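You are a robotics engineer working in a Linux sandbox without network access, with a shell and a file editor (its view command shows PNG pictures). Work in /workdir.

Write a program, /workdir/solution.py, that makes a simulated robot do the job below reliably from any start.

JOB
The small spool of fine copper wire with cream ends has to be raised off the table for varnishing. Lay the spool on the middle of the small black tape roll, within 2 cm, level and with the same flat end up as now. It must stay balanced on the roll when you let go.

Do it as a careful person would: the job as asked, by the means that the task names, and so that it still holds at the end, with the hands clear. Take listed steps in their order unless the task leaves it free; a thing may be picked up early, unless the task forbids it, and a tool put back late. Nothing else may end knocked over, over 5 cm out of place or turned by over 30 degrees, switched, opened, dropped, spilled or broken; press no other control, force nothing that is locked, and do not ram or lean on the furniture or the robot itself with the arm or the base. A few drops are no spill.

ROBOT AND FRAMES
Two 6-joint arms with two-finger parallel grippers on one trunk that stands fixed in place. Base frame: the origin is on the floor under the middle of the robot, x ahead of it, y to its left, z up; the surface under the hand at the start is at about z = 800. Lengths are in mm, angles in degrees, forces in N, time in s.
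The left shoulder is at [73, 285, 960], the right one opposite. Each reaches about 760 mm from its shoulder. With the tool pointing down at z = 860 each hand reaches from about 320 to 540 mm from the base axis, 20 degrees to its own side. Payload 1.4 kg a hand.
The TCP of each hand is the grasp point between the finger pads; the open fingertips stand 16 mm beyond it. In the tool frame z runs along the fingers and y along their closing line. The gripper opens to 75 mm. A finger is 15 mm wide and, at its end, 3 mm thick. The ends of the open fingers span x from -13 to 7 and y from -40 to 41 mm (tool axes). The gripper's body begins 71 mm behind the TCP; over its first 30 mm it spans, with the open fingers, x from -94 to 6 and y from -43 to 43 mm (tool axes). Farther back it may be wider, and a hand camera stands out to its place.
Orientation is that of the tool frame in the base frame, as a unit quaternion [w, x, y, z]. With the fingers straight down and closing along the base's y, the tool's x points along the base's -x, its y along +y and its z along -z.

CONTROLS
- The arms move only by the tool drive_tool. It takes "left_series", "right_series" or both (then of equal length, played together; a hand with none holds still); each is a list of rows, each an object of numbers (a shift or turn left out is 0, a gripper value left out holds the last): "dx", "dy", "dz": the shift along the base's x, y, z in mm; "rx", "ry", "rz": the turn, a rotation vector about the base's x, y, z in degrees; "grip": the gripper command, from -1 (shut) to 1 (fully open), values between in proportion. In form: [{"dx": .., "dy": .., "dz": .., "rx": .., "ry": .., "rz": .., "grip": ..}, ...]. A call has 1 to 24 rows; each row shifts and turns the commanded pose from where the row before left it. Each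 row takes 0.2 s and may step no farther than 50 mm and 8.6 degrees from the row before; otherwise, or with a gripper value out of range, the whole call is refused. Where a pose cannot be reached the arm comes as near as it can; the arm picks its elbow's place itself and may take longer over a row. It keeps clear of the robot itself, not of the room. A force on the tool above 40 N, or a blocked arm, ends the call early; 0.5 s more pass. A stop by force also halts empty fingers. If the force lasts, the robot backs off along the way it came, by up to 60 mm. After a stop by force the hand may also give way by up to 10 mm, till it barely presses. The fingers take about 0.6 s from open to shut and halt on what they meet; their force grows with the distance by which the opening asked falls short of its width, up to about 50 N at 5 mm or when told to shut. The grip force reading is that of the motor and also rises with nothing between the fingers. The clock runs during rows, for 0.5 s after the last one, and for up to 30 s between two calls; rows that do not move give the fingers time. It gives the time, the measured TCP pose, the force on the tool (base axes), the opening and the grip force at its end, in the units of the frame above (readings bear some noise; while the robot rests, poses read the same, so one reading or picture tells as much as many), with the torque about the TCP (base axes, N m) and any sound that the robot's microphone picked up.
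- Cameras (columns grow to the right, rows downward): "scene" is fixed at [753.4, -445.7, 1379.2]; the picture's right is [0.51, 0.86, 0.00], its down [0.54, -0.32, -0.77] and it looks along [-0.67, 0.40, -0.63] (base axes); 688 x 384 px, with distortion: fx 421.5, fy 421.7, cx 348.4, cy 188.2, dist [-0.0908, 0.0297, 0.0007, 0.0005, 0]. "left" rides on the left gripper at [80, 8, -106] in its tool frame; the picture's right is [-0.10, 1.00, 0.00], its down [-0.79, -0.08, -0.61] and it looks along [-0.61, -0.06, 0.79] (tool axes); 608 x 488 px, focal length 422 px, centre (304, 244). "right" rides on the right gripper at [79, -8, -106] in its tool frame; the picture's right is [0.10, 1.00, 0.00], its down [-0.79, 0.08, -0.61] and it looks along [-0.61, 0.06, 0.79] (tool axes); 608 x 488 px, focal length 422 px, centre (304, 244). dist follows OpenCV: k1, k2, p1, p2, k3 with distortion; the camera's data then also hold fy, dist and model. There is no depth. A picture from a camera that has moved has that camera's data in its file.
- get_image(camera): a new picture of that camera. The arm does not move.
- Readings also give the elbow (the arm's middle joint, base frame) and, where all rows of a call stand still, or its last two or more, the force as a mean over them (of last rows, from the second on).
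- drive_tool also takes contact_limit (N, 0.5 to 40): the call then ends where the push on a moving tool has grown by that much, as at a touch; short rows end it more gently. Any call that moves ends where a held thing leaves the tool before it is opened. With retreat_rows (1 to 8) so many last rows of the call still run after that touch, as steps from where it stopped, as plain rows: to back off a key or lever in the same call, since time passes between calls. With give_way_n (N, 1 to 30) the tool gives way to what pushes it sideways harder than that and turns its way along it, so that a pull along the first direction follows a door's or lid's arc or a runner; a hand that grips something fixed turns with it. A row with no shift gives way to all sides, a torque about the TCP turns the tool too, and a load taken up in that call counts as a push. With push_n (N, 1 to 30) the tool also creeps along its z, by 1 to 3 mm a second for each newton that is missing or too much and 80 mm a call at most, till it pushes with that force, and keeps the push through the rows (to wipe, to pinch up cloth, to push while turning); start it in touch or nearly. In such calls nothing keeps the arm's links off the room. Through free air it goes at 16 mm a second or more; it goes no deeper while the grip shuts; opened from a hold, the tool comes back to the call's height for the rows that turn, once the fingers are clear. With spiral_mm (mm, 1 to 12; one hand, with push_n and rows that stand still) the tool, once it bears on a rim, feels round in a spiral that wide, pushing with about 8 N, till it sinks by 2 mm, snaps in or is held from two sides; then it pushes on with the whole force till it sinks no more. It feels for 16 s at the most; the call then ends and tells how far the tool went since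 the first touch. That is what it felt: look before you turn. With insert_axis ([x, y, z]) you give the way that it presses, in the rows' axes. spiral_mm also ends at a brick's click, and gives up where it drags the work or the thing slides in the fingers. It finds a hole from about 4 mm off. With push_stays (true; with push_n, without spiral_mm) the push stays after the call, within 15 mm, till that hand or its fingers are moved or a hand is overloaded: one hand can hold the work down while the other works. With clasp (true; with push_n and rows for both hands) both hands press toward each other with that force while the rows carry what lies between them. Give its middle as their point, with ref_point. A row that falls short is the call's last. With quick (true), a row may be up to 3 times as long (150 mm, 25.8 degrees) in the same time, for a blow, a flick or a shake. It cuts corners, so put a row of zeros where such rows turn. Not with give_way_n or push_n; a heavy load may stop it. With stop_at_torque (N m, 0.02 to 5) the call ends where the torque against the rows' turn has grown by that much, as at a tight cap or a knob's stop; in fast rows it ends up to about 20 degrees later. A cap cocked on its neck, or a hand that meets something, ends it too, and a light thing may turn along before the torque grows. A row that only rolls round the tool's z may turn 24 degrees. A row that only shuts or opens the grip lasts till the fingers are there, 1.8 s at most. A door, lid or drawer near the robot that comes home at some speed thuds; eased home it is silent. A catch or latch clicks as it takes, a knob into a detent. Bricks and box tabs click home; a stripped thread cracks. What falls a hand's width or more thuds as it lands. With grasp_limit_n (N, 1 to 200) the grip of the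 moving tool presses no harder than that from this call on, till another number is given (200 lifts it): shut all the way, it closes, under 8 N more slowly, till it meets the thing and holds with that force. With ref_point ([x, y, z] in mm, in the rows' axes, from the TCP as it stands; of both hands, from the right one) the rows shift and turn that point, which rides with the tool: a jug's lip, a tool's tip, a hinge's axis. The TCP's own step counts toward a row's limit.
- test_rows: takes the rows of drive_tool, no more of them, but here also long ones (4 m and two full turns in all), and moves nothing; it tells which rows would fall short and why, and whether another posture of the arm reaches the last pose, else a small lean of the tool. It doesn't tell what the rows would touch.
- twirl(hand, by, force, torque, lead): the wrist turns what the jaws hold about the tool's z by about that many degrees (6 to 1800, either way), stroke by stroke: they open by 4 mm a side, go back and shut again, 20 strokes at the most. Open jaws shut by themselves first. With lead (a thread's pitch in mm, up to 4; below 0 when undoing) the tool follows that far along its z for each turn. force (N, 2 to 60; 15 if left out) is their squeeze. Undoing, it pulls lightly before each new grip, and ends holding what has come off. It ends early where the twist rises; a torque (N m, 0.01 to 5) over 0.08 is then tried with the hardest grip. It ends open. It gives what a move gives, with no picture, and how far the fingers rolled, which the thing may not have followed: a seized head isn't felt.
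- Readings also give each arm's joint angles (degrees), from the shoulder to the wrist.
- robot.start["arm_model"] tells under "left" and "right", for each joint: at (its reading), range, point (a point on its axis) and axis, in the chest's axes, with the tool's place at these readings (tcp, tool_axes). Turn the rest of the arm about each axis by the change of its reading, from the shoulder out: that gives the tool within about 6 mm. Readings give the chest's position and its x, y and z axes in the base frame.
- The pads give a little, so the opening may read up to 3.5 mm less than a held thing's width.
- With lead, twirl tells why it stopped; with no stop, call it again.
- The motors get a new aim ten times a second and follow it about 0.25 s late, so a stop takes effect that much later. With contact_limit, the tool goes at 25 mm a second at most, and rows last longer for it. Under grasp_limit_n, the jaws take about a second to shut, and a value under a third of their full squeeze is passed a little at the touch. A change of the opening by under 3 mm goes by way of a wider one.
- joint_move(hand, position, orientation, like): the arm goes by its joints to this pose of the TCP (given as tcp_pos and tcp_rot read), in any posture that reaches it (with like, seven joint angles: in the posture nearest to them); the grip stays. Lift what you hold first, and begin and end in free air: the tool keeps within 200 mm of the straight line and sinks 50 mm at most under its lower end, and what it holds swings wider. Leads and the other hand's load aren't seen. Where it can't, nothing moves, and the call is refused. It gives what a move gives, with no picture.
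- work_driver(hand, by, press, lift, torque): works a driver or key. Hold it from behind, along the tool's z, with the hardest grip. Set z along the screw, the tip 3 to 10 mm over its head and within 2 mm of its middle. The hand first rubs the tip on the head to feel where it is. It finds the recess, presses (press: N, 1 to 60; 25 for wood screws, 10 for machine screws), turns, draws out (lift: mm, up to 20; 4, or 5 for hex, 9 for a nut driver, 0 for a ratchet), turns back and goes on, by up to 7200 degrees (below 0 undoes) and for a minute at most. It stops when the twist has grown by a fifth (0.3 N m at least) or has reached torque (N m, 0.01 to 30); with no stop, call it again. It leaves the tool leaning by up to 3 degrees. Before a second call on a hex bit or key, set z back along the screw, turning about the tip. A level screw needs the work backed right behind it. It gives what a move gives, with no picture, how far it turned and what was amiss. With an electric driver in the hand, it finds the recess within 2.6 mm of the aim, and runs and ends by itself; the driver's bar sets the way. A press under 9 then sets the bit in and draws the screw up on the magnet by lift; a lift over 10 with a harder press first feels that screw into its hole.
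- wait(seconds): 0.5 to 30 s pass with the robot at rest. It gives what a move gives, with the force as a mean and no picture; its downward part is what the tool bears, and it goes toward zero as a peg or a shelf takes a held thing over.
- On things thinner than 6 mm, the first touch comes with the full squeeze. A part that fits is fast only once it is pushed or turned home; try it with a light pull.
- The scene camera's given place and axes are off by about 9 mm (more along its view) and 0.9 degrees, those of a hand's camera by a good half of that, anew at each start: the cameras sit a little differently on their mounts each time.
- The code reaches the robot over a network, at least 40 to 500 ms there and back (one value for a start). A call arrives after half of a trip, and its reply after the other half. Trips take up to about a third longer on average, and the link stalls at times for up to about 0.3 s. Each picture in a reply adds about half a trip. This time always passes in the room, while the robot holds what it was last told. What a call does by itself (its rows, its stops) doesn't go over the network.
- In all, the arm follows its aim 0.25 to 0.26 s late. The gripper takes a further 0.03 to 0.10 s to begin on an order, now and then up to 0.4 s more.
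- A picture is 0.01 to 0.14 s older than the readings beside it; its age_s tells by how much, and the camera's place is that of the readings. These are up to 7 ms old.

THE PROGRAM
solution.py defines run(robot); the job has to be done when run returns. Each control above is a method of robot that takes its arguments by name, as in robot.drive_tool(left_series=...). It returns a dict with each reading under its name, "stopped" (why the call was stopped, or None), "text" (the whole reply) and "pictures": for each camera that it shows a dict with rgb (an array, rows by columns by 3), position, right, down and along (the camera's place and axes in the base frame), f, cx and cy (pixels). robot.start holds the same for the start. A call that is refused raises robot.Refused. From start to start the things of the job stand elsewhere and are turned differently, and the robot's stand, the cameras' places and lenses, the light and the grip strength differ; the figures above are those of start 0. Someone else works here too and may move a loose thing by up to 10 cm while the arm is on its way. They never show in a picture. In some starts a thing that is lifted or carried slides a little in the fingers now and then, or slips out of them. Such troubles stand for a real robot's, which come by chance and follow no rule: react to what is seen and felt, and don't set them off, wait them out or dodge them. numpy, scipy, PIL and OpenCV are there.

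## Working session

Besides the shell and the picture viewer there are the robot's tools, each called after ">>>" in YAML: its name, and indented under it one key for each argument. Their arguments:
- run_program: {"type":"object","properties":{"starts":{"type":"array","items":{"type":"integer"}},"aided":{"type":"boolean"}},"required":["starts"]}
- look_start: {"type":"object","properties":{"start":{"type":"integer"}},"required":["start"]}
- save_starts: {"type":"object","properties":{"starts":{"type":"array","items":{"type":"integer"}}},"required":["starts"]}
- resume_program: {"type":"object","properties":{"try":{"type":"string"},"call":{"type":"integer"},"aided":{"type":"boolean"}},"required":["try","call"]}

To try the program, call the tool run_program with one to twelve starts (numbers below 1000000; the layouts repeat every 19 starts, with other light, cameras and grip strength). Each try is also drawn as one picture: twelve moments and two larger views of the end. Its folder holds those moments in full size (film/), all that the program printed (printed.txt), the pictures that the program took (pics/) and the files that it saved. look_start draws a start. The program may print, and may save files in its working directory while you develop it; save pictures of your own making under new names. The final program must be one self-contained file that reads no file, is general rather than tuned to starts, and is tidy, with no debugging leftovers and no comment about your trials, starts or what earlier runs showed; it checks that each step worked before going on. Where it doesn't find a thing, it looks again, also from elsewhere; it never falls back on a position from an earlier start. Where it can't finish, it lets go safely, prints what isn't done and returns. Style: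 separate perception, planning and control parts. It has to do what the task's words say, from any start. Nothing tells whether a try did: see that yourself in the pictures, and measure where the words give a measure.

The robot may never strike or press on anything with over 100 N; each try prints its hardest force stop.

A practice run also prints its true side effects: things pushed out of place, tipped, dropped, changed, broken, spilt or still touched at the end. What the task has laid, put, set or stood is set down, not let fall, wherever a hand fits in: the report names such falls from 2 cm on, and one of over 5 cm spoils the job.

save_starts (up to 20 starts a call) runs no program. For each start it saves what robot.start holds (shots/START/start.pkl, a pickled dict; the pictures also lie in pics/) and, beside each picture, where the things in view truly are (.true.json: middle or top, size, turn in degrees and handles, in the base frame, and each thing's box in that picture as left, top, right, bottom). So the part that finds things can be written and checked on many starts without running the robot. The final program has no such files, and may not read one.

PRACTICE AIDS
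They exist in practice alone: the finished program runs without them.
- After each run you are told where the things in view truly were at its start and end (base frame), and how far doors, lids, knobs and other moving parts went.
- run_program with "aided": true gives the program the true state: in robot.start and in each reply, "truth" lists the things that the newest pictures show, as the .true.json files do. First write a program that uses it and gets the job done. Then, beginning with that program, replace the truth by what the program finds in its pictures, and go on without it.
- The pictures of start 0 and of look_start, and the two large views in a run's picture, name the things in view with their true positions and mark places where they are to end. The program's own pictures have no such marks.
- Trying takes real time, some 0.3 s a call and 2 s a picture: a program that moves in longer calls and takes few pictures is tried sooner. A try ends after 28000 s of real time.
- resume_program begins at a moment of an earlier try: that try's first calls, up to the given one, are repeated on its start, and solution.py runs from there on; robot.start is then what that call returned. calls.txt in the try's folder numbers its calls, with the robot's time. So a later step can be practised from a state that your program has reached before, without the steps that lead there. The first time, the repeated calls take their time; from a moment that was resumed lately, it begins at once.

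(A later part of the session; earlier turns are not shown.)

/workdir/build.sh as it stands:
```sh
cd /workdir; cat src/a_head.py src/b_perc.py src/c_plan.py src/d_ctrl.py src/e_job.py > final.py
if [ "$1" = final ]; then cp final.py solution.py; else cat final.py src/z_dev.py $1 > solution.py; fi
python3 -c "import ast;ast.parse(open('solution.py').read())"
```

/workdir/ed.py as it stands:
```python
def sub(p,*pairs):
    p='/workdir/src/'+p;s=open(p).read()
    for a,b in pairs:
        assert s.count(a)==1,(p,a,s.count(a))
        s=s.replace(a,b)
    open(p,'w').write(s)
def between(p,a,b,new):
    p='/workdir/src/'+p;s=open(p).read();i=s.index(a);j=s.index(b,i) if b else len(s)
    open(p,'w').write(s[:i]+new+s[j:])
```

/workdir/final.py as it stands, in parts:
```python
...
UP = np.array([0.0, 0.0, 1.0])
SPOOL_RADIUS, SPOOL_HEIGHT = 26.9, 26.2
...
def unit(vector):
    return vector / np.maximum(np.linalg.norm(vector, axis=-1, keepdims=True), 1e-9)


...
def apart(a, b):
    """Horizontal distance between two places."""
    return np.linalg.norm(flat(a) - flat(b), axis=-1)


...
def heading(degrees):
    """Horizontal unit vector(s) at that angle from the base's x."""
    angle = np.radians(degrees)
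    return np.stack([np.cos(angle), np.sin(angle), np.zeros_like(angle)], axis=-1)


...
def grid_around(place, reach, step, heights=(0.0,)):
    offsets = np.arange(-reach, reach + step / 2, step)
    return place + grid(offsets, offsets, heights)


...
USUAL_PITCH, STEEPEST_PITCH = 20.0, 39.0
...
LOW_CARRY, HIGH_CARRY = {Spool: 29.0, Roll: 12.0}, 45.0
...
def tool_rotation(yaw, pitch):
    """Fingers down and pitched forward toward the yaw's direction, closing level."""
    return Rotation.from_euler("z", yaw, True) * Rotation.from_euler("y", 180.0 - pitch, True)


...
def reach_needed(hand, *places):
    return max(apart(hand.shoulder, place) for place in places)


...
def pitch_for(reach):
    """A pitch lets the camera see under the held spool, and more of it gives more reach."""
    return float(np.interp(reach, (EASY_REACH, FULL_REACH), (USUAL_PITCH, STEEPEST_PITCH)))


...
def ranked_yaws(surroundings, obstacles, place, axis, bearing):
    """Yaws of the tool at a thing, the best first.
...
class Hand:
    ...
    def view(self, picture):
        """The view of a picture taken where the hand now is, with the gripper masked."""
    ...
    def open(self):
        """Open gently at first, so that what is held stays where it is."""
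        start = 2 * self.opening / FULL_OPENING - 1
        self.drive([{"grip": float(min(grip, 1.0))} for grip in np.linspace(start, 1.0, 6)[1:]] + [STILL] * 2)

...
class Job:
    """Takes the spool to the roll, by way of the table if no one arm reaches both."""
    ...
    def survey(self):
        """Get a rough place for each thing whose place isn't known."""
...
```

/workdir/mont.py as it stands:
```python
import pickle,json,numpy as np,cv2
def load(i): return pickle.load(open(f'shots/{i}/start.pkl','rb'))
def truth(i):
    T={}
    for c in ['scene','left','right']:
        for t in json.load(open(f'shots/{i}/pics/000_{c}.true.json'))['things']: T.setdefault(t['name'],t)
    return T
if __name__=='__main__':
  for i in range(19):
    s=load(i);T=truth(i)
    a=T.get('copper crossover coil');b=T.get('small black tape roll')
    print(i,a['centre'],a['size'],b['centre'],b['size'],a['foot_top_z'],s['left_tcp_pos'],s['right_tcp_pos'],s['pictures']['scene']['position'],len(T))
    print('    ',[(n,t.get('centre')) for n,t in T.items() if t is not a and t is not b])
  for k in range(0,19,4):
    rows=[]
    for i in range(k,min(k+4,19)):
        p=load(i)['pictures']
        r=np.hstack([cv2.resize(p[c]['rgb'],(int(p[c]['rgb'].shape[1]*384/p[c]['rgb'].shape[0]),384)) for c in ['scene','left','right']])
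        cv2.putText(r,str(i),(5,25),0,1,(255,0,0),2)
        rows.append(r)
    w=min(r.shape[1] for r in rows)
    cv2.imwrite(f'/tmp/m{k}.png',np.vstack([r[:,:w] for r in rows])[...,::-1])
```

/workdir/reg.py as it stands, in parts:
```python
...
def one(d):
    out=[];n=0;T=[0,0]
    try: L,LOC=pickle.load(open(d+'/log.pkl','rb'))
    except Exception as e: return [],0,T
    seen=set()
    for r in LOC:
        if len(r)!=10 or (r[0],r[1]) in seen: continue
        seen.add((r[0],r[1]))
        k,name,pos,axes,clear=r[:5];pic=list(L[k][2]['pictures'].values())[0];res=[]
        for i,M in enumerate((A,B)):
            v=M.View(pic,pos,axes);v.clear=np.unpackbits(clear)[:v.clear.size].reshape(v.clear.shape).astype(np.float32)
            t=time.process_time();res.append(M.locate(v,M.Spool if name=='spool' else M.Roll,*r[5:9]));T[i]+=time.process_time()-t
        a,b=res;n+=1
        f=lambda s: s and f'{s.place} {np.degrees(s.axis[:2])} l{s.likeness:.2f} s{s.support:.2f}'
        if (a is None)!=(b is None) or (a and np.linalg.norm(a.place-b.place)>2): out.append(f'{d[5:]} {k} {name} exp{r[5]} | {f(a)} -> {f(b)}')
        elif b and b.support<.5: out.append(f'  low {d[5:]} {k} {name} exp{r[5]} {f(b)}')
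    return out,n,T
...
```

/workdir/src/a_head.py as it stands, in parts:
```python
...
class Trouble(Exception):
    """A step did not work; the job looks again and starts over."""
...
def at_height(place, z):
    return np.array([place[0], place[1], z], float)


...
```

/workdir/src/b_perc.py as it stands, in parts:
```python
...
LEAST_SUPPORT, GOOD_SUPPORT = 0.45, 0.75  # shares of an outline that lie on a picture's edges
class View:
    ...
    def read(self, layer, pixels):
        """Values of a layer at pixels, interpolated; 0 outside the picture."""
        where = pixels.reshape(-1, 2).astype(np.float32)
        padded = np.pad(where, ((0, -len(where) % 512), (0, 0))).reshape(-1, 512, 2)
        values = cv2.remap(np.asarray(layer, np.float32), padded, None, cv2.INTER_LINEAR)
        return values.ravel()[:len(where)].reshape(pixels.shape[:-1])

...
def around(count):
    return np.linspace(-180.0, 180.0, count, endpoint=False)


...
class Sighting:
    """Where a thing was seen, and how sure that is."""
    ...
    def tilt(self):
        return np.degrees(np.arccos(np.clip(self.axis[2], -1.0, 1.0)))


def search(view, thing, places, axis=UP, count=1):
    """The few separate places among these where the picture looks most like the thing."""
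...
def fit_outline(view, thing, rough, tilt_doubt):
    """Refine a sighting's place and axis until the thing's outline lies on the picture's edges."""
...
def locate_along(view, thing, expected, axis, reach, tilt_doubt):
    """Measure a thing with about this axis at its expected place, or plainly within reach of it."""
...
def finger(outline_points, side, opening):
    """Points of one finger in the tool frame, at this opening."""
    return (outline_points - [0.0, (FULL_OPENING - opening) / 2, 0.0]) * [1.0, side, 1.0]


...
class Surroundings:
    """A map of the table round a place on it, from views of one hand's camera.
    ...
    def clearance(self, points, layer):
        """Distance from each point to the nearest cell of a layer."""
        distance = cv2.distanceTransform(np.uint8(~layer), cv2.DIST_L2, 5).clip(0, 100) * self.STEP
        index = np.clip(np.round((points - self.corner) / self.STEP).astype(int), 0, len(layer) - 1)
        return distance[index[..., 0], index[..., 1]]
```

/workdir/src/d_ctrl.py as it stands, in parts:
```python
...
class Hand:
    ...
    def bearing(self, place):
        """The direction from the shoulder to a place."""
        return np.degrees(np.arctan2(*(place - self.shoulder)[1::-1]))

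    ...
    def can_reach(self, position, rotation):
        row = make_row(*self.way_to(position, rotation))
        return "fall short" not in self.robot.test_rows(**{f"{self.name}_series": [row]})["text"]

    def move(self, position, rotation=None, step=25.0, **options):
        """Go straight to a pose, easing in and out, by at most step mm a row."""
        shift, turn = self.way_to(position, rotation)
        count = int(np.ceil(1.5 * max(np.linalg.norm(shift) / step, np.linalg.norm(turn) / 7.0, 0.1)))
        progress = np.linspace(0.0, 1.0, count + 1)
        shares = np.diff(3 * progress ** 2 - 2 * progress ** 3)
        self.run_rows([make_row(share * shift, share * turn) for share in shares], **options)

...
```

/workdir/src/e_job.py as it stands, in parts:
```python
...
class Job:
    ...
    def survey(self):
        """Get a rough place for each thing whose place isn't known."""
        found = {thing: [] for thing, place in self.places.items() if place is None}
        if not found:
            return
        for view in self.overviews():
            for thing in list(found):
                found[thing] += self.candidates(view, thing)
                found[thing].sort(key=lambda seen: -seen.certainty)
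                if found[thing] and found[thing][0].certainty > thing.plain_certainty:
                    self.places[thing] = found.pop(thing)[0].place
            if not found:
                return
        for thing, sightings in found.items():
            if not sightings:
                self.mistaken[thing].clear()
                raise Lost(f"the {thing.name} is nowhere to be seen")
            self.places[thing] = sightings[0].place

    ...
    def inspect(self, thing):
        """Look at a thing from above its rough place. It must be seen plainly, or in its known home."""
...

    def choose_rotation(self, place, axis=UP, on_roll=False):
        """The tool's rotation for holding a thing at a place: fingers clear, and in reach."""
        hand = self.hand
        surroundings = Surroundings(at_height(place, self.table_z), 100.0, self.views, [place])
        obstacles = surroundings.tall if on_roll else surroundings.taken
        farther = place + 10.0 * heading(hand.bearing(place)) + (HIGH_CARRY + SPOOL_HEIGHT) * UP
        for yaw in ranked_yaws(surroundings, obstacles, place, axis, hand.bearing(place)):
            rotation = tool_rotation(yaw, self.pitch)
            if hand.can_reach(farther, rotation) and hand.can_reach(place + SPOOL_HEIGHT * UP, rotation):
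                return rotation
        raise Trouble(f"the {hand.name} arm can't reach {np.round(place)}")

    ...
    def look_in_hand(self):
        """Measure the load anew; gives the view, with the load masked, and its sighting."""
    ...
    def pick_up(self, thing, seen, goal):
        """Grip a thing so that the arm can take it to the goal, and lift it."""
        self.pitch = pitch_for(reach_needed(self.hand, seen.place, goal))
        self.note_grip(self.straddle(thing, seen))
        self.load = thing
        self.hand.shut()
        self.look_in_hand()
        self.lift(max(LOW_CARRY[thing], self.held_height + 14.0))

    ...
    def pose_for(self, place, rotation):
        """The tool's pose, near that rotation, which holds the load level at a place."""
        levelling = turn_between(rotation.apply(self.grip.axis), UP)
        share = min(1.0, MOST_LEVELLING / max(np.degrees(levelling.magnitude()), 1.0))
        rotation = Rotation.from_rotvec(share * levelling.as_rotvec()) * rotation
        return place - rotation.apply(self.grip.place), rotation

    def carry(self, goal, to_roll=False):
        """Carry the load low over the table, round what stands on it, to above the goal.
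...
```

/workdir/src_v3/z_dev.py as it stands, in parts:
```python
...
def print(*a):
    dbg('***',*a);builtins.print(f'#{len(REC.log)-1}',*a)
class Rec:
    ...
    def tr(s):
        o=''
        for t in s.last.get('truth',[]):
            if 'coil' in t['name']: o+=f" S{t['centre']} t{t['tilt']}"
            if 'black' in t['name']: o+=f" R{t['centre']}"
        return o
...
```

```bash
cd /workdir && grep -n "#3[0-9] \|#4[0-9] " runs/017_start44/dev.txt | cut -c1-170; python3 show.py 017_start44 36,38,40 c
```

```text
43:   #30 spool: [375.7  55.8 833.5] axis [1.4 1.1] like 0.82 sup 0.99
46:#31 t38.5 r d[-68.8  -7.5   1.4] -> [309.3, 48.4, 861.9] F[5.1, 6.3, -3.5] w52.6 S[311, 36, 847] t0 R[244, 27, 807]  
47:   #32 spool: [310.   48.9 841.9] axis [ 0.3 -0.1] like 0.88 sup 0.99
50:#33 t40.8 r d[-70.3  -6.8  -6.9] -> [240.1, 41.7, 856.6] F[0.7, 1.7, -2.7] w52.7 S[243, 28, 838] t3 R[244, 27, 807]  
52:   #34 spool: [241.2  43.1 832.9] axis [-1.5 -2.8] like 0.99 sup 0.94
53:   #34 tape roll: [241.3  41.4 808.5] axis [-0.1 -0. ] like 0.97 sup 0.94
54:#35 t42.6 r d[ 0.7 -0.5  2.7] -> [239.7, 41.4, 864.6] F[-1.5, -3, -1.8] w52.7 S[243, 28, 847] t1 R[244, 27, 807]  
55:   #36 spool: [240.4  41.5 840.7] axis [-0.7 -1.1] like 0.98 sup 0.93
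56:   #36 tape roll: [241.7  41.8 805.9] axis [0.1 0. ] like 0.91 sup 0.86
57:#37 t44.8 r d[ 1.5  0.8 -7.9] -> [240, 41.7, 856.5] F[-2.1, -5, -0.7] w52.7 S[243, 28, 839] t1 R[244, 27, 807]  
58:   #38 spool: [240.5  41.2 833.1] axis [0.2 0.4] like 0.99 sup 0.96
59:   #38 tape roll: [238.   27.7 827. ] axis [0.  0.2] like 0.76 sup 0.47
60:#39 t46.8 r d[-0.7 -6.6 10.4] -> [241.2, 38.3, 860.2] F[1.4, 3.8, -2.9] w52.7 S[242, 26, 842] t1 R[244, 27, 807]  
61:   #40 spool: [241.4  37.8 836.7] axis [0.2 0.6] like 0.98 sup 0.96
62:   #40 tape roll: [242.9  40.1 808.1] axis [-0.  0.] like 0.74 sup 0.98
63:#41 t48.7 r d[ 1.3  2.  -1.6] -> [241.9, 38.6, 859.7] F[2.4, 4.2, -2.8] w52.7 S[243, 26, 842] t1 R[244, 27, 807]  
64:   #42 spool: [242.4  38.2 836.2] axis [0.1 0.3] like 0.97 sup 0.97
65:   #42 tape roll: [242.6  39.6 809. ] axis [-0.1 -0.1] like 0.74 sup 0.99
66:#43 t50.9 r d[ 0.   0.  -2.5] -> [242.1, 39, 859.2] F[1.2, 3.69, -1.52] w52.7 S[244, 26, 841] t1 R[244, 27, 807]  
67:#44 t52.1 r d[ 0.   0.  -2.5] -> [242, 38.6, 857.8] F[1.1, 2.57, -0.94] w52.7 S[243, 26, 840] t1 R[244, 27, 807]  
68:#45 t53.3 r d[ 0.   0.  -2.5] -> [242, 38.8, 856.6] F[0.84, 2.4, -0.59] w52.7 S[244, 26, 839] t1 R[244, 27, 807]  
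69:#46 t54.4 r d[ 0.   0.  -2.5] -> [242.2, 39.2, 855.5] F[0.63, 1.96, -0.32] w52.7 S[244, 26, 838] t1 R[244, 27, 807]  
70:#47 t55.6 r d[ 0.   0.  -2.5] -> [241.9, 39.6, 854.2] F[0.09, 1.12, -0.56] w52.7 S[244, 26, 837] t1 R[244, 27, 807]  
71:#48 t56.8 r d[ 0.   0.  -2.5] -> [242.4, 39.6, 853.1] F[0.19, 1.04, -0.11] w52.7 S[244, 27, 835] t1 R[244, 27, 807]  
72:#49 t57.9 r d[ 0.   0.  -2.5] -> [242.7, 39.4, 852] F[-0.67, 0.1, 0.42] w52.7 S[244, 27, 834] t1 R[244, 27, 807]  
```

View /tmp/a.png

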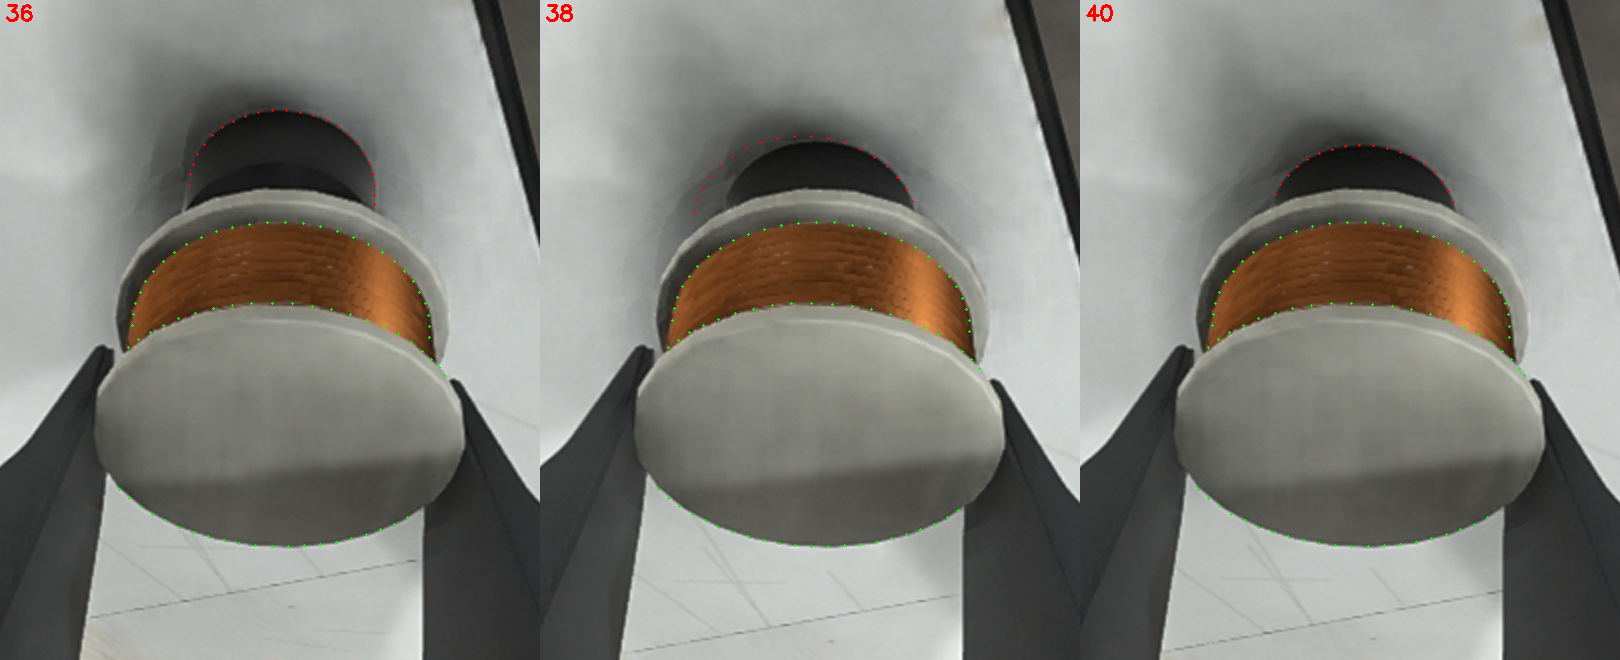

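```bash
cd /workdir && cp final.py /tmp/old_final.py && python3 - <<'E'
from ed import *
between('b_perc.py','def spool_guesses','def finger(','''def guesses(view, thing, expected, place, axis, reach, tilt_doubt):
    """Guesses for a thing that fits badly at a place, each with the doubt about its tilt.

    It may lie just where it was expected, or farther or nearer; the spool may also lean any way.
    """
    yield Sighting(expected, axis), min(tilt_doubt, 3.0)
    middle = place + thing.height / 2 * axis
    for depth in (11.0, -11.0, 22.0):
        yield Sighting(place + depth * unit(middle - view.position), axis), min(tilt_doubt, 3.0)
    if thing is Spool:
        for lean in unit(UP + 0.45 * heading(around(8))):
            places = grid_around(middle - SPOOL_HEIGHT / 2 * lean, min(reach, 60.0), 3.0, (0.0, 8.0))
            for rough in search(view, Spool, places, lean):
                yield rough, 15.0


def locate(view, thing, expected, axis=UP, reach=130.0, tilt_doubt=1.0):
    """Measure a thing; None if it isn't seen. Where it fits badly, other guesses are tried."""
    seen = locate_along(view, thing, expected, axis, reach, tilt_doubt)
    if seen is not None and seen.support > GOOD_SUPPORT:
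        return seen
    place = expected if seen is None else seen.place
    for rough, doubt in guesses(view, thing, expected, place, axis, reach, tilt_doubt):
        other = fit_outline(view, thing, fit_outline(view, thing, rough, doubt), doubt)
        if other.likeness > thing.least_likeness and other.support > (seen.support + 0.05 if seen else 0.6):
            seen = other
            if seen.support > GOOD_SUPPORT + 0.05:
                break
    return seen


''')
E
sh build.sh
cat > reg2.py <<'E'
# like reg.py, but only sightings that were weak
import re
s=open('reg.py').read()
s=s.replace("        seen.add((r[0],r[1]))\n","        seen.add((r[0],r[1]))\n        if r[9] is not None and r[9][3]>.78: continue\n")
exec(s)
E
time OMP_NUM_THREADS=1 OPENBLAS_NUM_THREADS=1 timeout 570 python3 reg2.py 13
```

```text
015_start27 26 tape roll exp[316.7  76.4 799.2] | [315.7  78.2 801.7] [-0.1  0.1] l0.49 s0.55 -> [319.9  74.1 794.3] [0.2 0.2] l0.50 s0.62
017_start44 38 tape roll exp[241.7  41.8 805.9] | [238.   27.7 827. ] [0.  0.2] l0.76 s0.47 -> [241.5  40.7 807.7] [-0.1  0.1] l0.73 s0.98
  low 019_start103 3 tape roll exp[689. 217. 800.] [664.5 218.7 829.1] [-7.7  3.6] l0.32 s0.48
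  low 019_start103 14 tape roll exp[649.3 225.9 814. ] [638.7 229.  816.8] [1. 2.] l0.32 s0.50
019_start103 49 tape roll exp[640.7 233.3 818.3] | [655.4 230.1 821.8] [ 0.1 -0.5] l0.62 s0.53 -> [666.5 227.3 815.2] [ 0.1 -0.4] l0.57 s0.60
  low 019_start103 66 tape roll exp[652.8 229.  813.8] [656.4 228.1 826.5] [ 0.1 -0.5] l0.57 s0.50
55 [ 83.3 170.5]
real	3m4.020s
user	4m21.348s
sys	0m3.631s
```

```bash
cd /workdir && cat > sv4.py <<'E'
import sys,os,time,pickle,itertools
from mont import *
exec(open('final.py').read())
class R: pass
def one(i):
    s=load(i);T=truth(i);r=R();r.start=s;job=Job(r);ov=job.overviews;n=[0]
    def views():
        for v in itertools.islice(ov(),3): n[0]+=1;yield v
        n[0]+=1
    job.overviews=views
    try: job.survey()
    except Lost as e: return i,n[0],999,999
    return (i,n[0],*[round(float(apart(job.places[th],np.array(T[nm]['centre'])))) for th,nm in((Spool,'copper crossover coil'),(Roll,'small black tape roll'))])
if __name__=='__main__':
    from multiprocessing import Pool
    ids=sorted(int(x) for x in os.listdir('shots'))
    with Pool(2) as p: res=p.map(one,ids)
    A=np.array(res);print(len(A),'views used',np.bincount(A[:,1]),'max err',A[:,2:].max(0),'median',np.median(A[:,2:],0))
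    print([r for r in res if r[1]>1 or max(r[2:])>38])
E
time OMP_NUM_THREADS=1 OPENBLAS_NUM_THREADS=1 timeout 570 python3 sv4.py
```

```text
139 views used [  0 132   7] max err [34 39] median [11. 11.]
[(8, 2, 24, 3), (46, 2, 14, 3), (59, 2, 33, 14), (65, 2, 3, 3), (103, 2, 7, 3), (1001, 1, 22, 39), (1034, 2, 1, 3), (1053, 2, 18, 3)]
real	3m42.041s
user	6m28.044s
sys	0m24.094s
```

```bash
cd /workdir && cat > src/x_false.py <<'E'
_survey=Job.survey
BAD=[]
def survey(self):
    _survey(self)
    if not BAD:
        BAD.append(1)
        T={t['name']:np.array(t['centre'],float) for t in self.robot.start['truth']}
        k=int(abs(self.robot.start['left_tcp_pos'][0])*10)%2
        clamp=T['maple glue block']+[66,170,0] if 'maple glue block' in T else None
        p=T['blue tape roll'] if clamp is None or (k and abs(clamp[0]-686)>1) else clamp
        self.places[Roll]=at_height(p,800.);print('TEST false roll',p)
Job.survey=survey
E
sh build.sh src/x_false.py
```

```text
(no output)
```

>>> run_program:
  starts: [103,47,48,49,50,51]
  aided: true

```text
start 103: the program ran to its end; ended at 99 s after 57 calls; force stops 0; side effects: none; picture: runs/023_start103/film.png
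truly, at the start (base frame, mm): copper crossover coil middle [443.0, 58.0, 813.0], turned -88.0 degrees; small black tape roll middle [315.0, 76.0, 807.0], turned 83.0 degrees; blue tape roll middle [382.0, -150.0, 818.0], turned -90.0 degrees; maple glue block middle [620.0, 50.0, 816.0], turned 0.0 degrees; sanding block middle [645.0, -150.0, 815.0], turned -114.0 degrees; bamboo glue block middle [660.0, -25.0, 816.0], turned -62.0 degrees
truly, at the end (base frame, mm): copper crossover coil middle [316.0, 74.0, 828.0], turned -97.0 degrees; small black tape roll middle [315.0, 76.0, 807.0], turned 83.0 degrees; blue tape roll middle [382.0, -150.0, 818.0], turned -90.0 degrees; bamboo glue block middle [660.0, -25.0, 816.0], turned -62.0 degrees; sanding block middle [645.0, -150.0, 815.0], turned -114.0 degrees
truly, parts that move: green trigger clamp jaw slides from 0 (shut) to 150 (open) mm: 120 at the start, 120 to 120 on the way, 120 at the end; green trigger clamp release button slides from 0 (shut) to 5 (open) mm: -0 at the start, -0 to -0 on the way, -0 at the end; green trigger clamp trigger turns from 0 (shut) to 22 (open) degrees: -0 at the start, -0 to -0 on the way, -0 at the end
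#0 TEST false roll [686. 220. 816.]
#7 Trouble: the tape roll isn't where it seemed to be.
#57 Done: the spool lies on the tape roll, 1.7 mm off the roll's middle and tilted by 0.2 degrees.

start 47: the program ran to its end; ended at 109 s after 56 calls; force stops 0; side effects: none; picture: runs/023_start47/film.png
truly, at the start (base frame, mm): copper crossover coil middle [418.0, 118.0, 813.0], turned 13.0 degrees; small black tape roll middle [342.0, 84.0, 807.0], turned -88.0 degrees; blue tape roll middle [450.0, -80.0, 818.0], turned -90.0 degrees; sponge middle [625.0, 378.0, 816.0]; maple glue block middle [620.0, -50.0, 816.0], turned 0.0 degrees; green trigger clamp middle [685.0, 190.0, 817.0], turned -90.0 degrees; bamboo glue block middle [660.0, -125.0, 816.0], turned -62.0 degrees; grey water bowl middle [640.0, 498.0, 830.0], turned -90.0 degrees
truly, at the end (base frame, mm): copper crossover coil middle [346.0, 80.0, 828.0], turned 7.0 degrees; small black tape roll middle [342.0, 84.0, 807.0], turned -88.0 degrees; blue tape roll middle [450.0, -80.0, 818.0], turned -90.0 degrees; maple glue block middle [620.0, -50.0, 816.0], turned 0.0 degrees; bamboo glue block middle [660.0, -125.0, 816.0], turned -62.0 degrees; green trigger clamp jaw middle [732.0, 143.0, 814.0], slid to 120.0 (shut 0.0, open 150.0); green trigger clamp middle [685.0, 190.0, 817.0], turned -90.0 degrees
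truly, parts that move: green trigger clamp jaw slides from 0 (shut) to 150 (open) mm: 120 at the start, 120 to 120 on the way, 120 at the end; green trigger clamp release button slides from 0 (shut) to 5 (open) mm: -0 at the start, -0 to -0 on the way, -0 at the end; green trigger clamp trigger turns from 0 (shut) to 22 (open) degrees: -0 at the start, -0 to -0 on the way, -0 at the end
#0 TEST false roll [686. 120. 816.]
#7 Trouble: the tape roll isn't where it seemed to be.
#56 Done: the spool lies on the tape roll, 5.6 mm off the roll's middle and tilted by 0.3 degrees.

start 48: the program ran to its end; ended at 95 s after 56 calls; force stops 0; side effects: none; picture: runs/023_start48/film.png
truly, at the start (base frame, mm): copper crossover coil middle [408.0, 177.0, 813.0], turned 105.0 degrees; small black tape roll middle [372.0, 6.0, 807.0], turned -156.0 degrees; blue tape roll middle [450.0, -140.0, 818.0], turned -90.0 degrees; sponge middle [625.0, 378.0, 816.0]; maple glue block middle [620.0, -50.0, 816.0], turned 0.0 degrees; bamboo glue block middle [660.0, -125.0, 816.0], turned -62.0 degrees; green trigger clamp middle [685.0, 190.0, 817.0], turned -90.0 degrees; sanding block middle [645.0, -250.0, 815.0], turned -114.0 degrees
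truly, at the end (base frame, mm): copper crossover coil middle [375.0, 1.0, 828.0], turned 81.0 degrees; small black tape roll middle [372.0, 6.0, 807.0], turned -156.0 degrees; blue tape roll middle [450.0, -140.0, 818.0], turned -90.0 degrees; maple glue block middle [620.0, -50.0, 816.0], turned 0.0 degrees; bamboo glue block middle [660.0, -125.0, 816.0], turned -62.0 degrees; sanding block middle [645.0, -250.0, 815.0], turned -114.0 degrees; green trigger clamp jaw middle [732.0, 143.0, 814.0], slid to 120.0 (shut 0.0, open 150.0); glue dish middle [780.0, -50.0, 817.0], turned -90.0 degrees; green trigger clamp middle [685.0, 190.0, 817.0], turned -90.0 degrees
truly, parts that move: green trigger clamp jaw slides from 0 (shut) to 150 (open) mm: 120 at the start, 120 to 120 on the way, 120 at the end; green trigger clamp release button slides from 0 (shut) to 5 (open) mm: -0 at the start, -0 to -0 on the way, -0 at the end; green trigger clamp trigger turns from 0 (shut) to 22 (open) degrees: -0 at the start, -0 to -0 on the way, -0 at the end
#0 TEST false roll [686. 120. 816.]
#7 Trouble: the tape roll isn't where it seemed to be.
#56 Done: the spool lies on the tape roll, 3.5 mm off the roll's middle and tilted by 0.4 degrees.

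start 49: the program ran to its end; ended at 176 s after 146 calls; force stops 0; side effects: none; picture: runs/023_start49/film.png
truly, at the start (base frame, mm): copper crossover coil middle [501.0, 182.0, 813.0], turned -73.0 degrees; small black tape roll middle [622.0, -114.0, 807.0], turned -168.0 degrees; side parallel clamp release button middle [268.0, 565.0, 886.0], slid to -0.0 (shut 0.0, open 5.0); side parallel clamp handle middle [222.0, 618.0, 887.0], turned to -0.0 degrees (shut -2880.0, open 2880.0); long trigger clamp release button middle [363.0, 517.0, 1081.0], slid to -0.0 (shut 0.0, open 5.0); side parallel clamp jaw middle [320.0, 574.0, 886.0], slid to 626.3 (shut 0.0, open 660.0); long trigger clamp jaw middle [363.0, 579.0, 1078.0], slid to 444.8 (shut 0.0, open 610.0); short trigger clamp middle [334.0, 666.0, 843.0], turned -54.0 degrees; long trigger clamp trigger middle [363.0, 537.0, 1128.0], turned to -0.0 degrees (shut 0.0, open 22.0); front parallel clamp jaw middle [370.0, 576.0, 844.0], slid to 444.9 (shut 0.0, open 600.0); front parallel clamp handle middle [413.0, 477.0, 844.0], turned to 0.0 degrees (shut -2880.0, open 2880.0); short trigger clamp jaw middle [290.0, 665.0, 774.0], slid to 217.8 (shut 0.0, open 300.0); short trigger clamp trigger middle [236.0, 664.0, 731.0], turned to -0.0 degrees (shut 0.0, open 22.0); short trigger clamp release button middle [283.0, 664.0, 712.0], slid to -0.0 (shut 0.0, open 5.0); blue tape roll middle [550.0, -227.0, 818.0], turned -90.0 degrees; long trigger clamp middle [360.0, 721.0, 1036.0], turned -90.0 degrees
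truly, at the end (base frame, mm): copper crossover coil middle [624.0, -114.0, 828.0], turned -110.0 degrees; small black tape roll middle [624.0, -114.0, 807.0], turned -168.0 degrees; maple glue block middle [720.0, -150.0, 816.0], turned 0.0 degrees; blue tape roll middle [550.0, -227.0, 818.0], turned -90.0 degrees; bamboo glue block middle [760.0, -225.0, 816.0], turned -62.0 degrees; green trigger clamp release button middle [837.0, -19.0, 814.0], slid to -0.0 (shut 0.0, open 5.0); sanding block middle [745.0, -350.0, 815.0], turned -114.0 degrees; glue dish middle [880.0, -150.0, 817.0], turned -90.0 degrees; green trigger clamp jaw middle [832.0, 43.0, 814.0], slid to 120.0 (shut 0.0, open 150.0); green trigger clamp trigger middle [884.0, 1.0, 813.0], turned to -0.0 degrees (shut 0.0, open 22.0); long trigger clamp release button middle [363.0, 517.0, 1081.0], slid to -0.0 (shut 0.0, open 5.0); front parallel clamp handle middle [413.0, 477.0, 844.0], turned to 0.0 degrees (shut -2880.0, open 2880.0); long trigger clamp trigger middle [363.0, 537.0, 1128.0], turned to -0.0 degrees (shut 0.0, open 22.0); side parallel clamp jaw middle [320.0, 574.0, 886.0], slid to 626.3 (shut 0.0, open 660.0); green trigger clamp middle [785.0, 90.0, 817.0], turned -90.0 degrees; bamboo panel middle [895.0, -335.0, 809.0], turned -90.0 degrees
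truly, parts that move: side parallel clamp release button slides from 0 (shut) to 5 (open) mm: -0 at the start, -0 to -0 on the way, -0 at the end; side parallel clamp handle turns from -2880 (shut) to 2880 (open) degrees: -0 at the start, -0 to -0 on the way, -0 at the end; long trigger clamp release button slides from 0 (shut) to 5 (open) mm: -0 at the start, -0 to -0 on the way, -0 at the end; side parallel clamp jaw slides from 0 (shut) to 660 (open) mm: 626.3 at the start, 626.3 to 626.3 on the way, 626.3 at the end; long trigger clamp jaw slides from 0 (shut) to 610 (open) mm: 444.8 at the start, 444.8 to 444.8 on the way, 444.8 at the end; long trigger clamp trigger turns from 0 (shut) to 22 (open) degrees: -0 at the start, -0 to -0 on the way, -0 at the end; front parallel clamp jaw slides from 0 (shut) to 600 (open) mm: 444.9 at the start, 444.9 to 444.9 on the way, 444.9 at the end; front parallel clamp handle turns from -2880 (shut) to 2880 (open) degrees: 0 at the start, 0 to 0 on the way, 0 at the end
#0 TEST false roll [ 550. -227.  818.]
#72 Trouble: the right arm can't reach [ 618. -117.  812.].
#146 Done: the spool lies on the tape roll, 1.5 mm off the roll's middle and tilted by 0.6 degrees.

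start 50: the program ran to its end; ended at 152 s after 99 calls; force stops 0; side effects: none; picture: runs/023_start50/film.png
truly, at the start (base frame, mm): copper crossover coil middle [398.0, 258.0, 813.0], turned 55.0 degrees; small black tape roll middle [531.0, -79.0, 807.0], turned -105.0 degrees; blue tape roll middle [450.0, -102.0, 818.0], turned -90.0 degrees; maple glue block middle [620.0, 50.0, 816.0], turned 0.0 degrees; sanding block middle [645.0, -150.0, 815.0], turned -114.0 degrees; bamboo glue block middle [660.0, -25.0, 816.0], turned -62.0 degrees; sponge middle [625.0, 478.0, 816.0]
truly, at the end (base frame, mm): copper crossover coil middle [534.0, -78.0, 828.0], turned -1.0 degrees; small black tape roll middle [531.0, -79.0, 807.0], turned -105.0 degrees; blue tape roll middle [450.0, -102.0, 818.0], turned -90.0 degrees; sanding block middle [645.0, -150.0, 815.0], turned -114.0 degrees; bamboo glue block middle [660.0, -25.0, 816.0], turned -62.0 degrees; maple glue block middle [620.0, 50.0, 816.0], turned 0.0 degrees; short walnut brace middle [650.0, -270.0, 815.0], turned -74.0 degrees; bamboo panel middle [795.0, -135.0, 809.0], turned -90.0 degrees; glue dish middle [780.0, 50.0, 817.0], turned -90.0 degrees; green trigger clamp release button middle [737.0, 181.0, 814.0], slid to -0.0 (shut 0.0, open 5.0); green trigger clamp trigger middle [784.0, 201.0, 813.0], turned to -0.0 degrees (shut 0.0, open 22.0); green trigger clamp jaw middle [732.0, 243.0, 814.0], slid to 120.0 (shut 0.0, open 150.0); paint brush middle [885.0, 80.0, 806.0], turned -85.0 degrees; blue shop rag middle [701.0, -444.0, 801.0]; wax tin middle [950.0, -85.0, 812.0], turned -90.0 degrees
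truly, parts that move: green trigger clamp jaw slides from 0 (shut) to 150 (open) mm: 120 at the start, 120 to 120 on the way, 120 at the end; green trigger clamp release button slides from 0 (shut) to 5 (open) mm: -0 at the start, -0 to -0 on the way, -0 at the end; green trigger clamp trigger turns from 0 (shut) to 22 (open) degrees: -0 at the start, -0 to -0 on the way, -0 at the end
#0 TEST false roll [686. 220. 816.]
#7 Trouble: the tape roll isn't where it seemed to be.
#99 Done: the spool lies on the tape roll, 2.5 mm off the roll's middle and tilted by 0.5 degrees.

start 51: the program ran to its end; ended at 108 s after 62 calls; force stops 0; side effects: none; picture: runs/023_start51/film.png
truly, at the start (base frame, mm): copper crossover coil middle [429.0, 100.0, 813.0], turned -29.0 degrees; small black tape roll middle [461.0, -204.0, 807.0], turned -98.0 degrees; front parallel clamp handle middle [313.0, 627.0, 844.0], turned to 0.0 degrees (shut -2880.0, open 2880.0); blue tape roll middle [450.0, -299.0, 818.0], turned -90.0 degrees; sponge middle [625.0, 428.0, 816.0]; grey water bowl middle [640.0, 548.0, 830.0], turned -90.0 degrees; sanding block middle [645.0, -200.0, 815.0], turned -114.0 degrees; maple glue block middle [620.0, 0.0, 816.0], turned 0.0 degrees
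truly, at the end (base frame, mm): copper crossover coil middle [464.0, -203.0, 828.0], turned -13.0 degrees; small black tape roll middle [462.0, -204.0, 807.0], turned -98.0 degrees; blue tape roll middle [450.0, -299.0, 818.0], turned -90.0 degrees; sanding block middle [645.0, -200.0, 815.0], turned -114.0 degrees; short walnut brace middle [650.0, -320.0, 815.0], turned -74.0 degrees; bamboo glue block middle [660.0, -75.0, 816.0], turned -62.0 degrees; maple glue block middle [620.0, 0.0, 816.0], turned 0.0 degrees; bamboo panel middle [795.0, -185.0, 809.0], turned -90.0 degrees; blue shop rag middle [701.0, -494.0, 801.0]; glue dish middle [780.0, 0.0, 817.0], turned -90.0 degrees
truly, parts that move: front parallel clamp handle turns from -2880 (shut) to 2880 (open) degrees: 0 at the start, 0 to 0 on the way, 0 at the end; green trigger clamp jaw slides from 0 (shut) to 150 (open) mm: 120 at the start, 120 to 120 on the way, 120 at the end; green trigger clamp release button slides from 0 (shut) to 5 (open) mm: -0 at the start, -0 to -0 on the way, -0 at the end; green trigger clamp trigger turns from 0 (shut) to 22 (open) degrees: -0 at the start, -0 to -0 on the way, -0 at the end
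#0 TEST false roll [686. 170. 816.]
#8 Trouble: the tape roll isn't where it seemed to be.
#62 Done: the spool lies on the tape roll, 2.9 mm off the roll's middle and tilted by 0.9 degrees.
```

```bash
cd /workdir && grep -n "" runs/023_start49/dev.txt | sed -n '55,135p' | cut -c1-190
```

```text
55:   #43 spool: [472.1  23.1 799.9] axis [-0.9 -3.2] like 0.91 sup 0.93
56:> pick_up
57:> straddle
58:> choose_rotation
59:   yaw off 0 pitch 31
60:#46 t75.8 r d[ 17.5  28.9 -70.2] -> [444.2, -2.3, 858.9] F[0.3, -0.3, -0.5] w75.1 S[468, 16, 813] t0 R[622, -114, 807]  
61:   #47 spool: [470.   15.8 798.7] axis [0.8 0.7] like 0.81 sup 0.88
62:#48 t78.0 r d[ 14.    9.  -18.6] -> [454.8, 5.6, 842.5] F[-4.4, -3.6, -0.6] w75.1 S[468, 16, 813] t0 R[622, -114, 807]  
63:   #49 spool: [471.8  14.5 799.3] axis [-0.   0.1] like 0.79 sup 0.84
64:#50 t79.4 r d[ 4.3 -0.8 -2.1] -> [459.1, 7.7, 841.2] F[-4.8, -2.7, -0.1] w75.1 S[468, 16, 813] t0 R[622, -114, 807]  
65:   #51 spool: [472.4  13.7 799.6] axis [0.  0.1] like 0.77 sup 0.84
66:#52 t81.7 r d[ 11.3   4.5 -22.8] -> [470.8, 12.4, 819.7] F[-6.9, -4, -0.1] w75.1 S[468, 16, 813] t0 R[622, -114, 807]  
67:   #53 spool: [472.1  13.2 800.1] axis [-0.1 -0.3] like 0.81 sup 0.85
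68:#54 t85.1 r d[0. 0. 0.] -> [471, 12.5, 819.9] F[-3.15, -1.62, 0.73] w52.6 S[468, 16, 813] t0 R[622, -114, 807]  
69:   #55 spool: [471.9  12.6 800.4] axis [ 0.2 -0.1] like 0.72 sup 0.93
70:#56 t87.5 r d[ 0.  0. 41.] -> [463.8, 6.4, 837.3] F[-3.2, -1.2, -5.8] w52.6 S[461, 10, 829] t2 R[622, -114, 807]  
71:#57 t88.9 r d[ 0.   0.  24.9] -> [464.7, 6.6, 861.1] F[-0.4, 0.4, -3.8] w52.6 S[461, 10, 853] t2 R[622, -114, 807]  
72:   grip [ 9.4 -0.5 17.1] [-29.5  -0.1 -49.1] mount [ 3.8 -3.5  0.9] -0.5 1.0 lean [-2.6 -1.2  0. ]
73:> lay_on_roll
74:> carry
75:> choose_rotation
76:   test: right hand would fall short: row 1 (row 1: the arm can't take that pose from this posture; short by 8.0 mm and 1.0 degrees; no clear posture reaches t
77:   test: right hand would fall short: row 1 (row 1: the arm can't take that pose from this posture; short by 10.0 mm and 0.0 degrees; no clear posture reaches 
78:   test: right hand would fall short: row 1 (row 1: the arm can't take that pose from this posture; short by 17.0 mm and 0.0 degrees; no clear posture reaches 
79:   test: right hand would fall short: row 1 (row 1: the arm can't take that pose from this posture; short by 11.0 mm and 1.0 degrees; no clear posture reaches 
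80:   test: right hand would fall short: row 1 (row 1: the arm can't take that pose from this posture; short by 74.0 mm and 32.0 degrees; no clear posture reaches
81:   test: right hand would fall short: row 1 (row 1: the arm can't take that pose from this posture; short by 19.0 mm and 4.0 degrees; no clear posture reaches 
82:   test: right hand would fall short: row 1 (row 1: the arm can't take that pose from this posture; short by 64.0 mm and 25.0 degrees; no clear posture reaches
83:   test: right hand would fall short: row 1 (row 1: the arm can't take that pose from this posture; short by 28.0 mm and 2.0 degrees; no clear posture reaches 
84:   test: right hand would fall short: row 1 (row 1: the arm can't take that pose from this posture; short by 30.0 mm and 7.0 degrees; no clear posture reaches 
85:   test: right hand would fall short: row 1 (row 1: the arm can't take that pose from this posture; short by 41.0 mm and 11.0 degrees; no clear posture reaches
86:   test: right hand would fall short: row 1 (row 1: the arm can't take that pose from this posture; short by 53.0 mm and 17.0 degrees; no clear posture reaches
87:   test: right hand would fall short: row 1 (row 1: the arm can't take that pose from this posture; short by 39.0 mm and 4.0 degrees; no clear posture reaches 
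88:   test: right hand would fall short: row 1 (row 1: the arm can't take that pose from this posture; short by 73.0 mm and 18.0 degrees; no clear posture reaches
89:   test: right hand would fall short: row 1 (row 1: the arm can't take that pose from this posture; short by 51.0 mm and 8.0 degrees; no clear posture reaches 
90:   test: right hand would fall short: row 1 (row 1: the arm can't take that pose from this posture; short by 62.0 mm and 12.0 degrees; no clear posture reaches
91:*** Trouble: the right arm can't reach [ 618. -117.  812.].
92:> clear_hand
93:> set_down
94:> carry
95:> choose_rotation
96:   yaw off 0 pitch 31
97:   way [[465, 6, 29], [465, 6, 29]]
98:   #76 spool: [465.3   6.7 841.5] axis [2.  1.5] like 0.85 sup 0.95
99:#77 t93.8 r d[-1.  -1.  -0.3] -> [466.2, 7.9, 867] F[4.8, 4.1, -1.4] w52.6 S[463, 11, 859] t0 R[622, -114, 807]  
100:   #78 spool: [466.8   8.3 847.3] axis [-0.1 -0.3] like 0.82 sup 0.96
101:#79 t95.8 r d[ -1.8  -2.1 -23. ] -> [464.3, 5.9, 851.9] F[2.4, 2.2, -0.1] w52.6 S[462, 9, 845] t1 R[622, -114, 807]  
102:#80 t97.0 r d[ 0.   0.  -2.5] -> [463.5, 5.2, 849.8] F[1.88, 0.96, -0.63] w52.6 S[461, 8, 843] t1 R[622, -114, 807]  
103:#81 t98.2 r d[ 0.   0.  -2.5] -> [464.1, 5.9, 849.4] F[1.61, 1.09, -0.6] w52.6 S[462, 9, 842] t1 R[622, -114, 807]  
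104:#82 t99.4 r d[ 0.   0.  -2.5] -> [464.4, 5.9, 847.8] F[0.97, 0.72, 0.01] w52.6 S[462, 9, 841] t1 R[622, -114, 807]  
105:#83 t100.6 r d[ 0.   0.  -2.5] -> [464.8, 6.5, 847.5] F[0.41, 0.04, 0.51] w52.6 S[463, 9, 841] t2 R[622, -114, 807]  
106:#84 t101.8 r d[ 0.   0.  -2.5] -> [464.7, 6, 845] F[-0.16, 0.04, 0.76] w52.6 S[463, 9, 838] t2 R[622, -114, 807]  
107:#85 t103.0 r d[ 0.   0.  -2.5] -> [465.3, 5.8, 842.1] F[-0.28, -0.09, 0.55] w52.6 S[463, 9, 835] t1 R[622, -114, 807]  
108:#86 t104.3 r d[ 0.   0.  -2.5] -> [464.8, 5.8, 839.8] F[0.11, 0.16, 0.42] w52.6 S[463, 9, 833] t1 R[622, -114, 807]  
109:#87 t105.5 r d[ 0.   0.  -2.5] -> [465.1, 6, 837.2] F[0.83, 0.68, 0.41] w52.6 S[463, 9, 830] t2 R[622, -114, 807]  
110:#88 t106.7 r d[ 0.   0.  -2.5] -> [465.1, 6.5, 835.2] F[0.28, 0.11, 0.67] w52.6 S[463, 9, 828] t1 R[622, -114, 807]  
111:#89 t107.9 r d[ 0.   0.  -2.5] -> [464.8, 6.1, 832.1] F[0.07, 0.49, 0.35] w52.6 S[463, 9, 825] t1 R[622, -114, 807]  
112:#90 t109.1 r d[ 0.   0.  -2.5] -> [465.4, 6, 829.8] F[-1.36, -0.58, 0.08] w52.6 S[463, 9, 823] t1 R[622, -114, 807]  
113:#91 t110.3 r d[ 0.   0.  -2.5] -> [465.2, 6.3, 827.3] F[1.29, 0.82, 0.47] w52.6 S[463, 9, 820] t1 R[622, -114, 807]  
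114:#92 t111.5 r d[ 0.   0.  -2.5] -> [465.5, 6.7, 825.4] F[-0.52, -0.41, -0.24] w52.6 S[463, 9, 818] t1 R[622, -114, 807]  
115:#93 t112.8 r d[ 0.   0.  -2.5] -> [465.6, 6.3, 822.3] F[0.21, 0.28, 0.67] w52.6 S[463, 9, 815] t2 R[622, -114, 807]  
116:#94 t114.0 r d[ 0.   0.  -2.5] -> [465.4, 6.2, 820.6] F[0.33, 0.34, 0.65] w52.6 S[463, 9, 814] t2 R[622, -114, 807]  
117:#95 t115.2 r d[ 0.   0.  -2.5] -> [465.9, 6.8, 820.3] F[0.96, 0.02, 1.04] w52.6 S[464, 9, 813] t1 R[622, -114, 807]  
118:#96 t116.4 r d[ 0.   0.  -2.5] -> [467, 7.4, 819.8] F[0.98, 0.91, 1.84] w52.6 S[465, 10, 813] t0 R[622, -114, 807]  
119:#97 t117.6 r d[ 0.   0.  -2.5] -> [467.8, 7.8, 819.6] F[-0.42, 0.36, 2.17] w52.6 S[465, 11, 813] t0 R[622, -114, 807]  
120:#98 t118.8 r d[ 0.   0.  -2.5] -> [468.7, 8.8, 819.5] F[-0.07, 0.03, 3.24] w52.6 S[467, 12, 813] t0 R[622, -114, 807]  
121:#99 t120.0 r d[ 0.   0.  -2.5] -> [470.4, 9.7, 819.3] F[0.46, 0.34, 3.73] w52.6 S[468, 13, 813] t0 R[622, -114, 807]  
122:> let_go
123:#100 t122.3 r d[0. 0. 0.] -> [471.8, 8.6, 816.2] F[-2, -1.45, 1.95] w74.5 S[468, 13, 813] t0 R[622, -114, 807]  
124:#101 t124.3 r d[-22.2 -16.5  41.7] -> [450, -7.4, 846.1] F[4.2, 3.9, -1.7] w74.5 S[468, 13, 813] t0 R[622, -114, 807]  
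125:#102 t126.1 r d[ 0.   0.  83.9] -> [446.8, -10.2, 925] F[-0.4, -0.3, -3.2] w74.5 S[468, 13, 813] t0 R[622, -114, 807]  
126:> survey
127:    {'spool': array([471.9,  10.6, 799.7]), 'tape roll': array([ 617.8, -116.7,  812.3])}
128:#103 t128.1 r d[  69.9 -139.7    5. ] -> [516.7, -147.8, 937.3] F[-3.1, -0.8, -2] w74.5 S[468, 13, 813] t0 R[622, -114, 807]  
129:   #104 tape roll: [ 628.8 -115.4  797.3] axis [0.1 0.2] like 1.00 sup 1.00
130:#105 t131.0 r d[-96.7 119.3  -7.3] -> [419.9, -31, 933] F[-4.7, -3.5, -1.7] w74.5 S[468, 13, 813] t0 R[622, -114, 807]  
131:   #106 spool: [472.1  14.1 797.5] axis [-0.9 -0.8] like 0.92 sup 0.94
132:> pick_up
133:> straddle
134:> choose_rotation
135:   yaw off 0 pitch 33
```

```bash
cd /workdir && python3 - <<'E'
from ed import *
sub('e_job.py',
("""                self.mistaken[thing].clear()
                return seen
""","""                self.mistaken[thing].clear()
                return seen if apart(seen.place, rough) < 50.0 else self.inspect(thing)
"""),
("""    def choose_rotation(self, place, axis=UP, on_roll=False):
""","""    def reaches(self, place, rotation, spare):
        \"\"\"Whether the hand gets to a place and high over it, with so much reach to spare.\"\"\"
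        hand = self.hand
        farther = place + spare * heading(hand.bearing(place)) + (HIGH_CARRY + SPOOL_HEIGHT) * UP
        return hand.can_reach(farther, rotation) and hand.can_reach(place + SPOOL_HEIGHT * UP, rotation)

    def choose_pitch(self, *places):
        \"\"\"The tool's pitch for working at these places: steeper than usual if the farthest needs it.\"\"\"
        farthest = max(places, key=lambda place: reach_needed(self.hand, place))
        usual = pitch_for(reach_needed(self.hand, farthest))
        for spare in (15.0, 5.0):
            for pitch in np.linspace(usual, STEEPEST_PITCH, 5):
                if self.reaches(farthest, tool_rotation(self.hand.bearing(farthest), pitch), spare):
                    return pitch
        return usual

    def choose_rotation(self, place, axis=UP, on_roll=False):
"""),
("""        farther = place + 10.0 * heading(hand.bearing(place)) + (HIGH_CARRY + SPOOL_HEIGHT) * UP
        for yaw in ranked_yaws(surroundings, obstacles, place, axis, hand.bearing(place)):
            rotation = tool_rotation(yaw, self.pitch)
            if hand.can_reach(farther, rotation) and hand.can_reach(place + SPOOL_HEIGHT * UP, rotation):
                return rotation
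""","""        for spare in (10.0, 0.0):
            for yaw in ranked_yaws(surroundings, obstacles, place, axis, hand.bearing(place)):
                if self.reaches(place, tool_rotation(yaw, self.pitch), spare):
                    return tool_rotation(yaw, self.pitch)
"""),
("self.pitch = pitch_for(reach_needed(self.hand, seen.place, goal))","self.pitch = self.choose_pitch(seen.place, goal)"),
)
E
cat > src/x_next.py <<'E'
_lay=Job.lay_on_roll
BAD=[]
def lay(self):
    if BAD: return _lay(self)
    BAD.append(1)
    rng=np.random.default_rng(int(abs(self.robot.start['left_tcp_pos'][0])*10))
    R=self.places[Roll];S=Surroundings(at_height(R,self.table_z),200.,self.views,[R])
    for _ in range(300):
        a,r=rng.uniform(-180,180),rng.uniform(48,54);p=R+r*heading(a)
        if S.clearance(p,S.taken|S.unseen)>30: break
    rot=self.carry(p,True);self.look_in_hand()
    self.hand.move(*self.pose_for(at_height(p,self.table_z+10),rot),step=10.)
    self.hand.open();print('TEST beside',round(a-self.hand.bearing(R)),round(r),REC.tr())
    raise Trouble('test')
Job.lay_on_roll=lay
E
sh build.sh src/x_next.py
```

```text
(no output)
```

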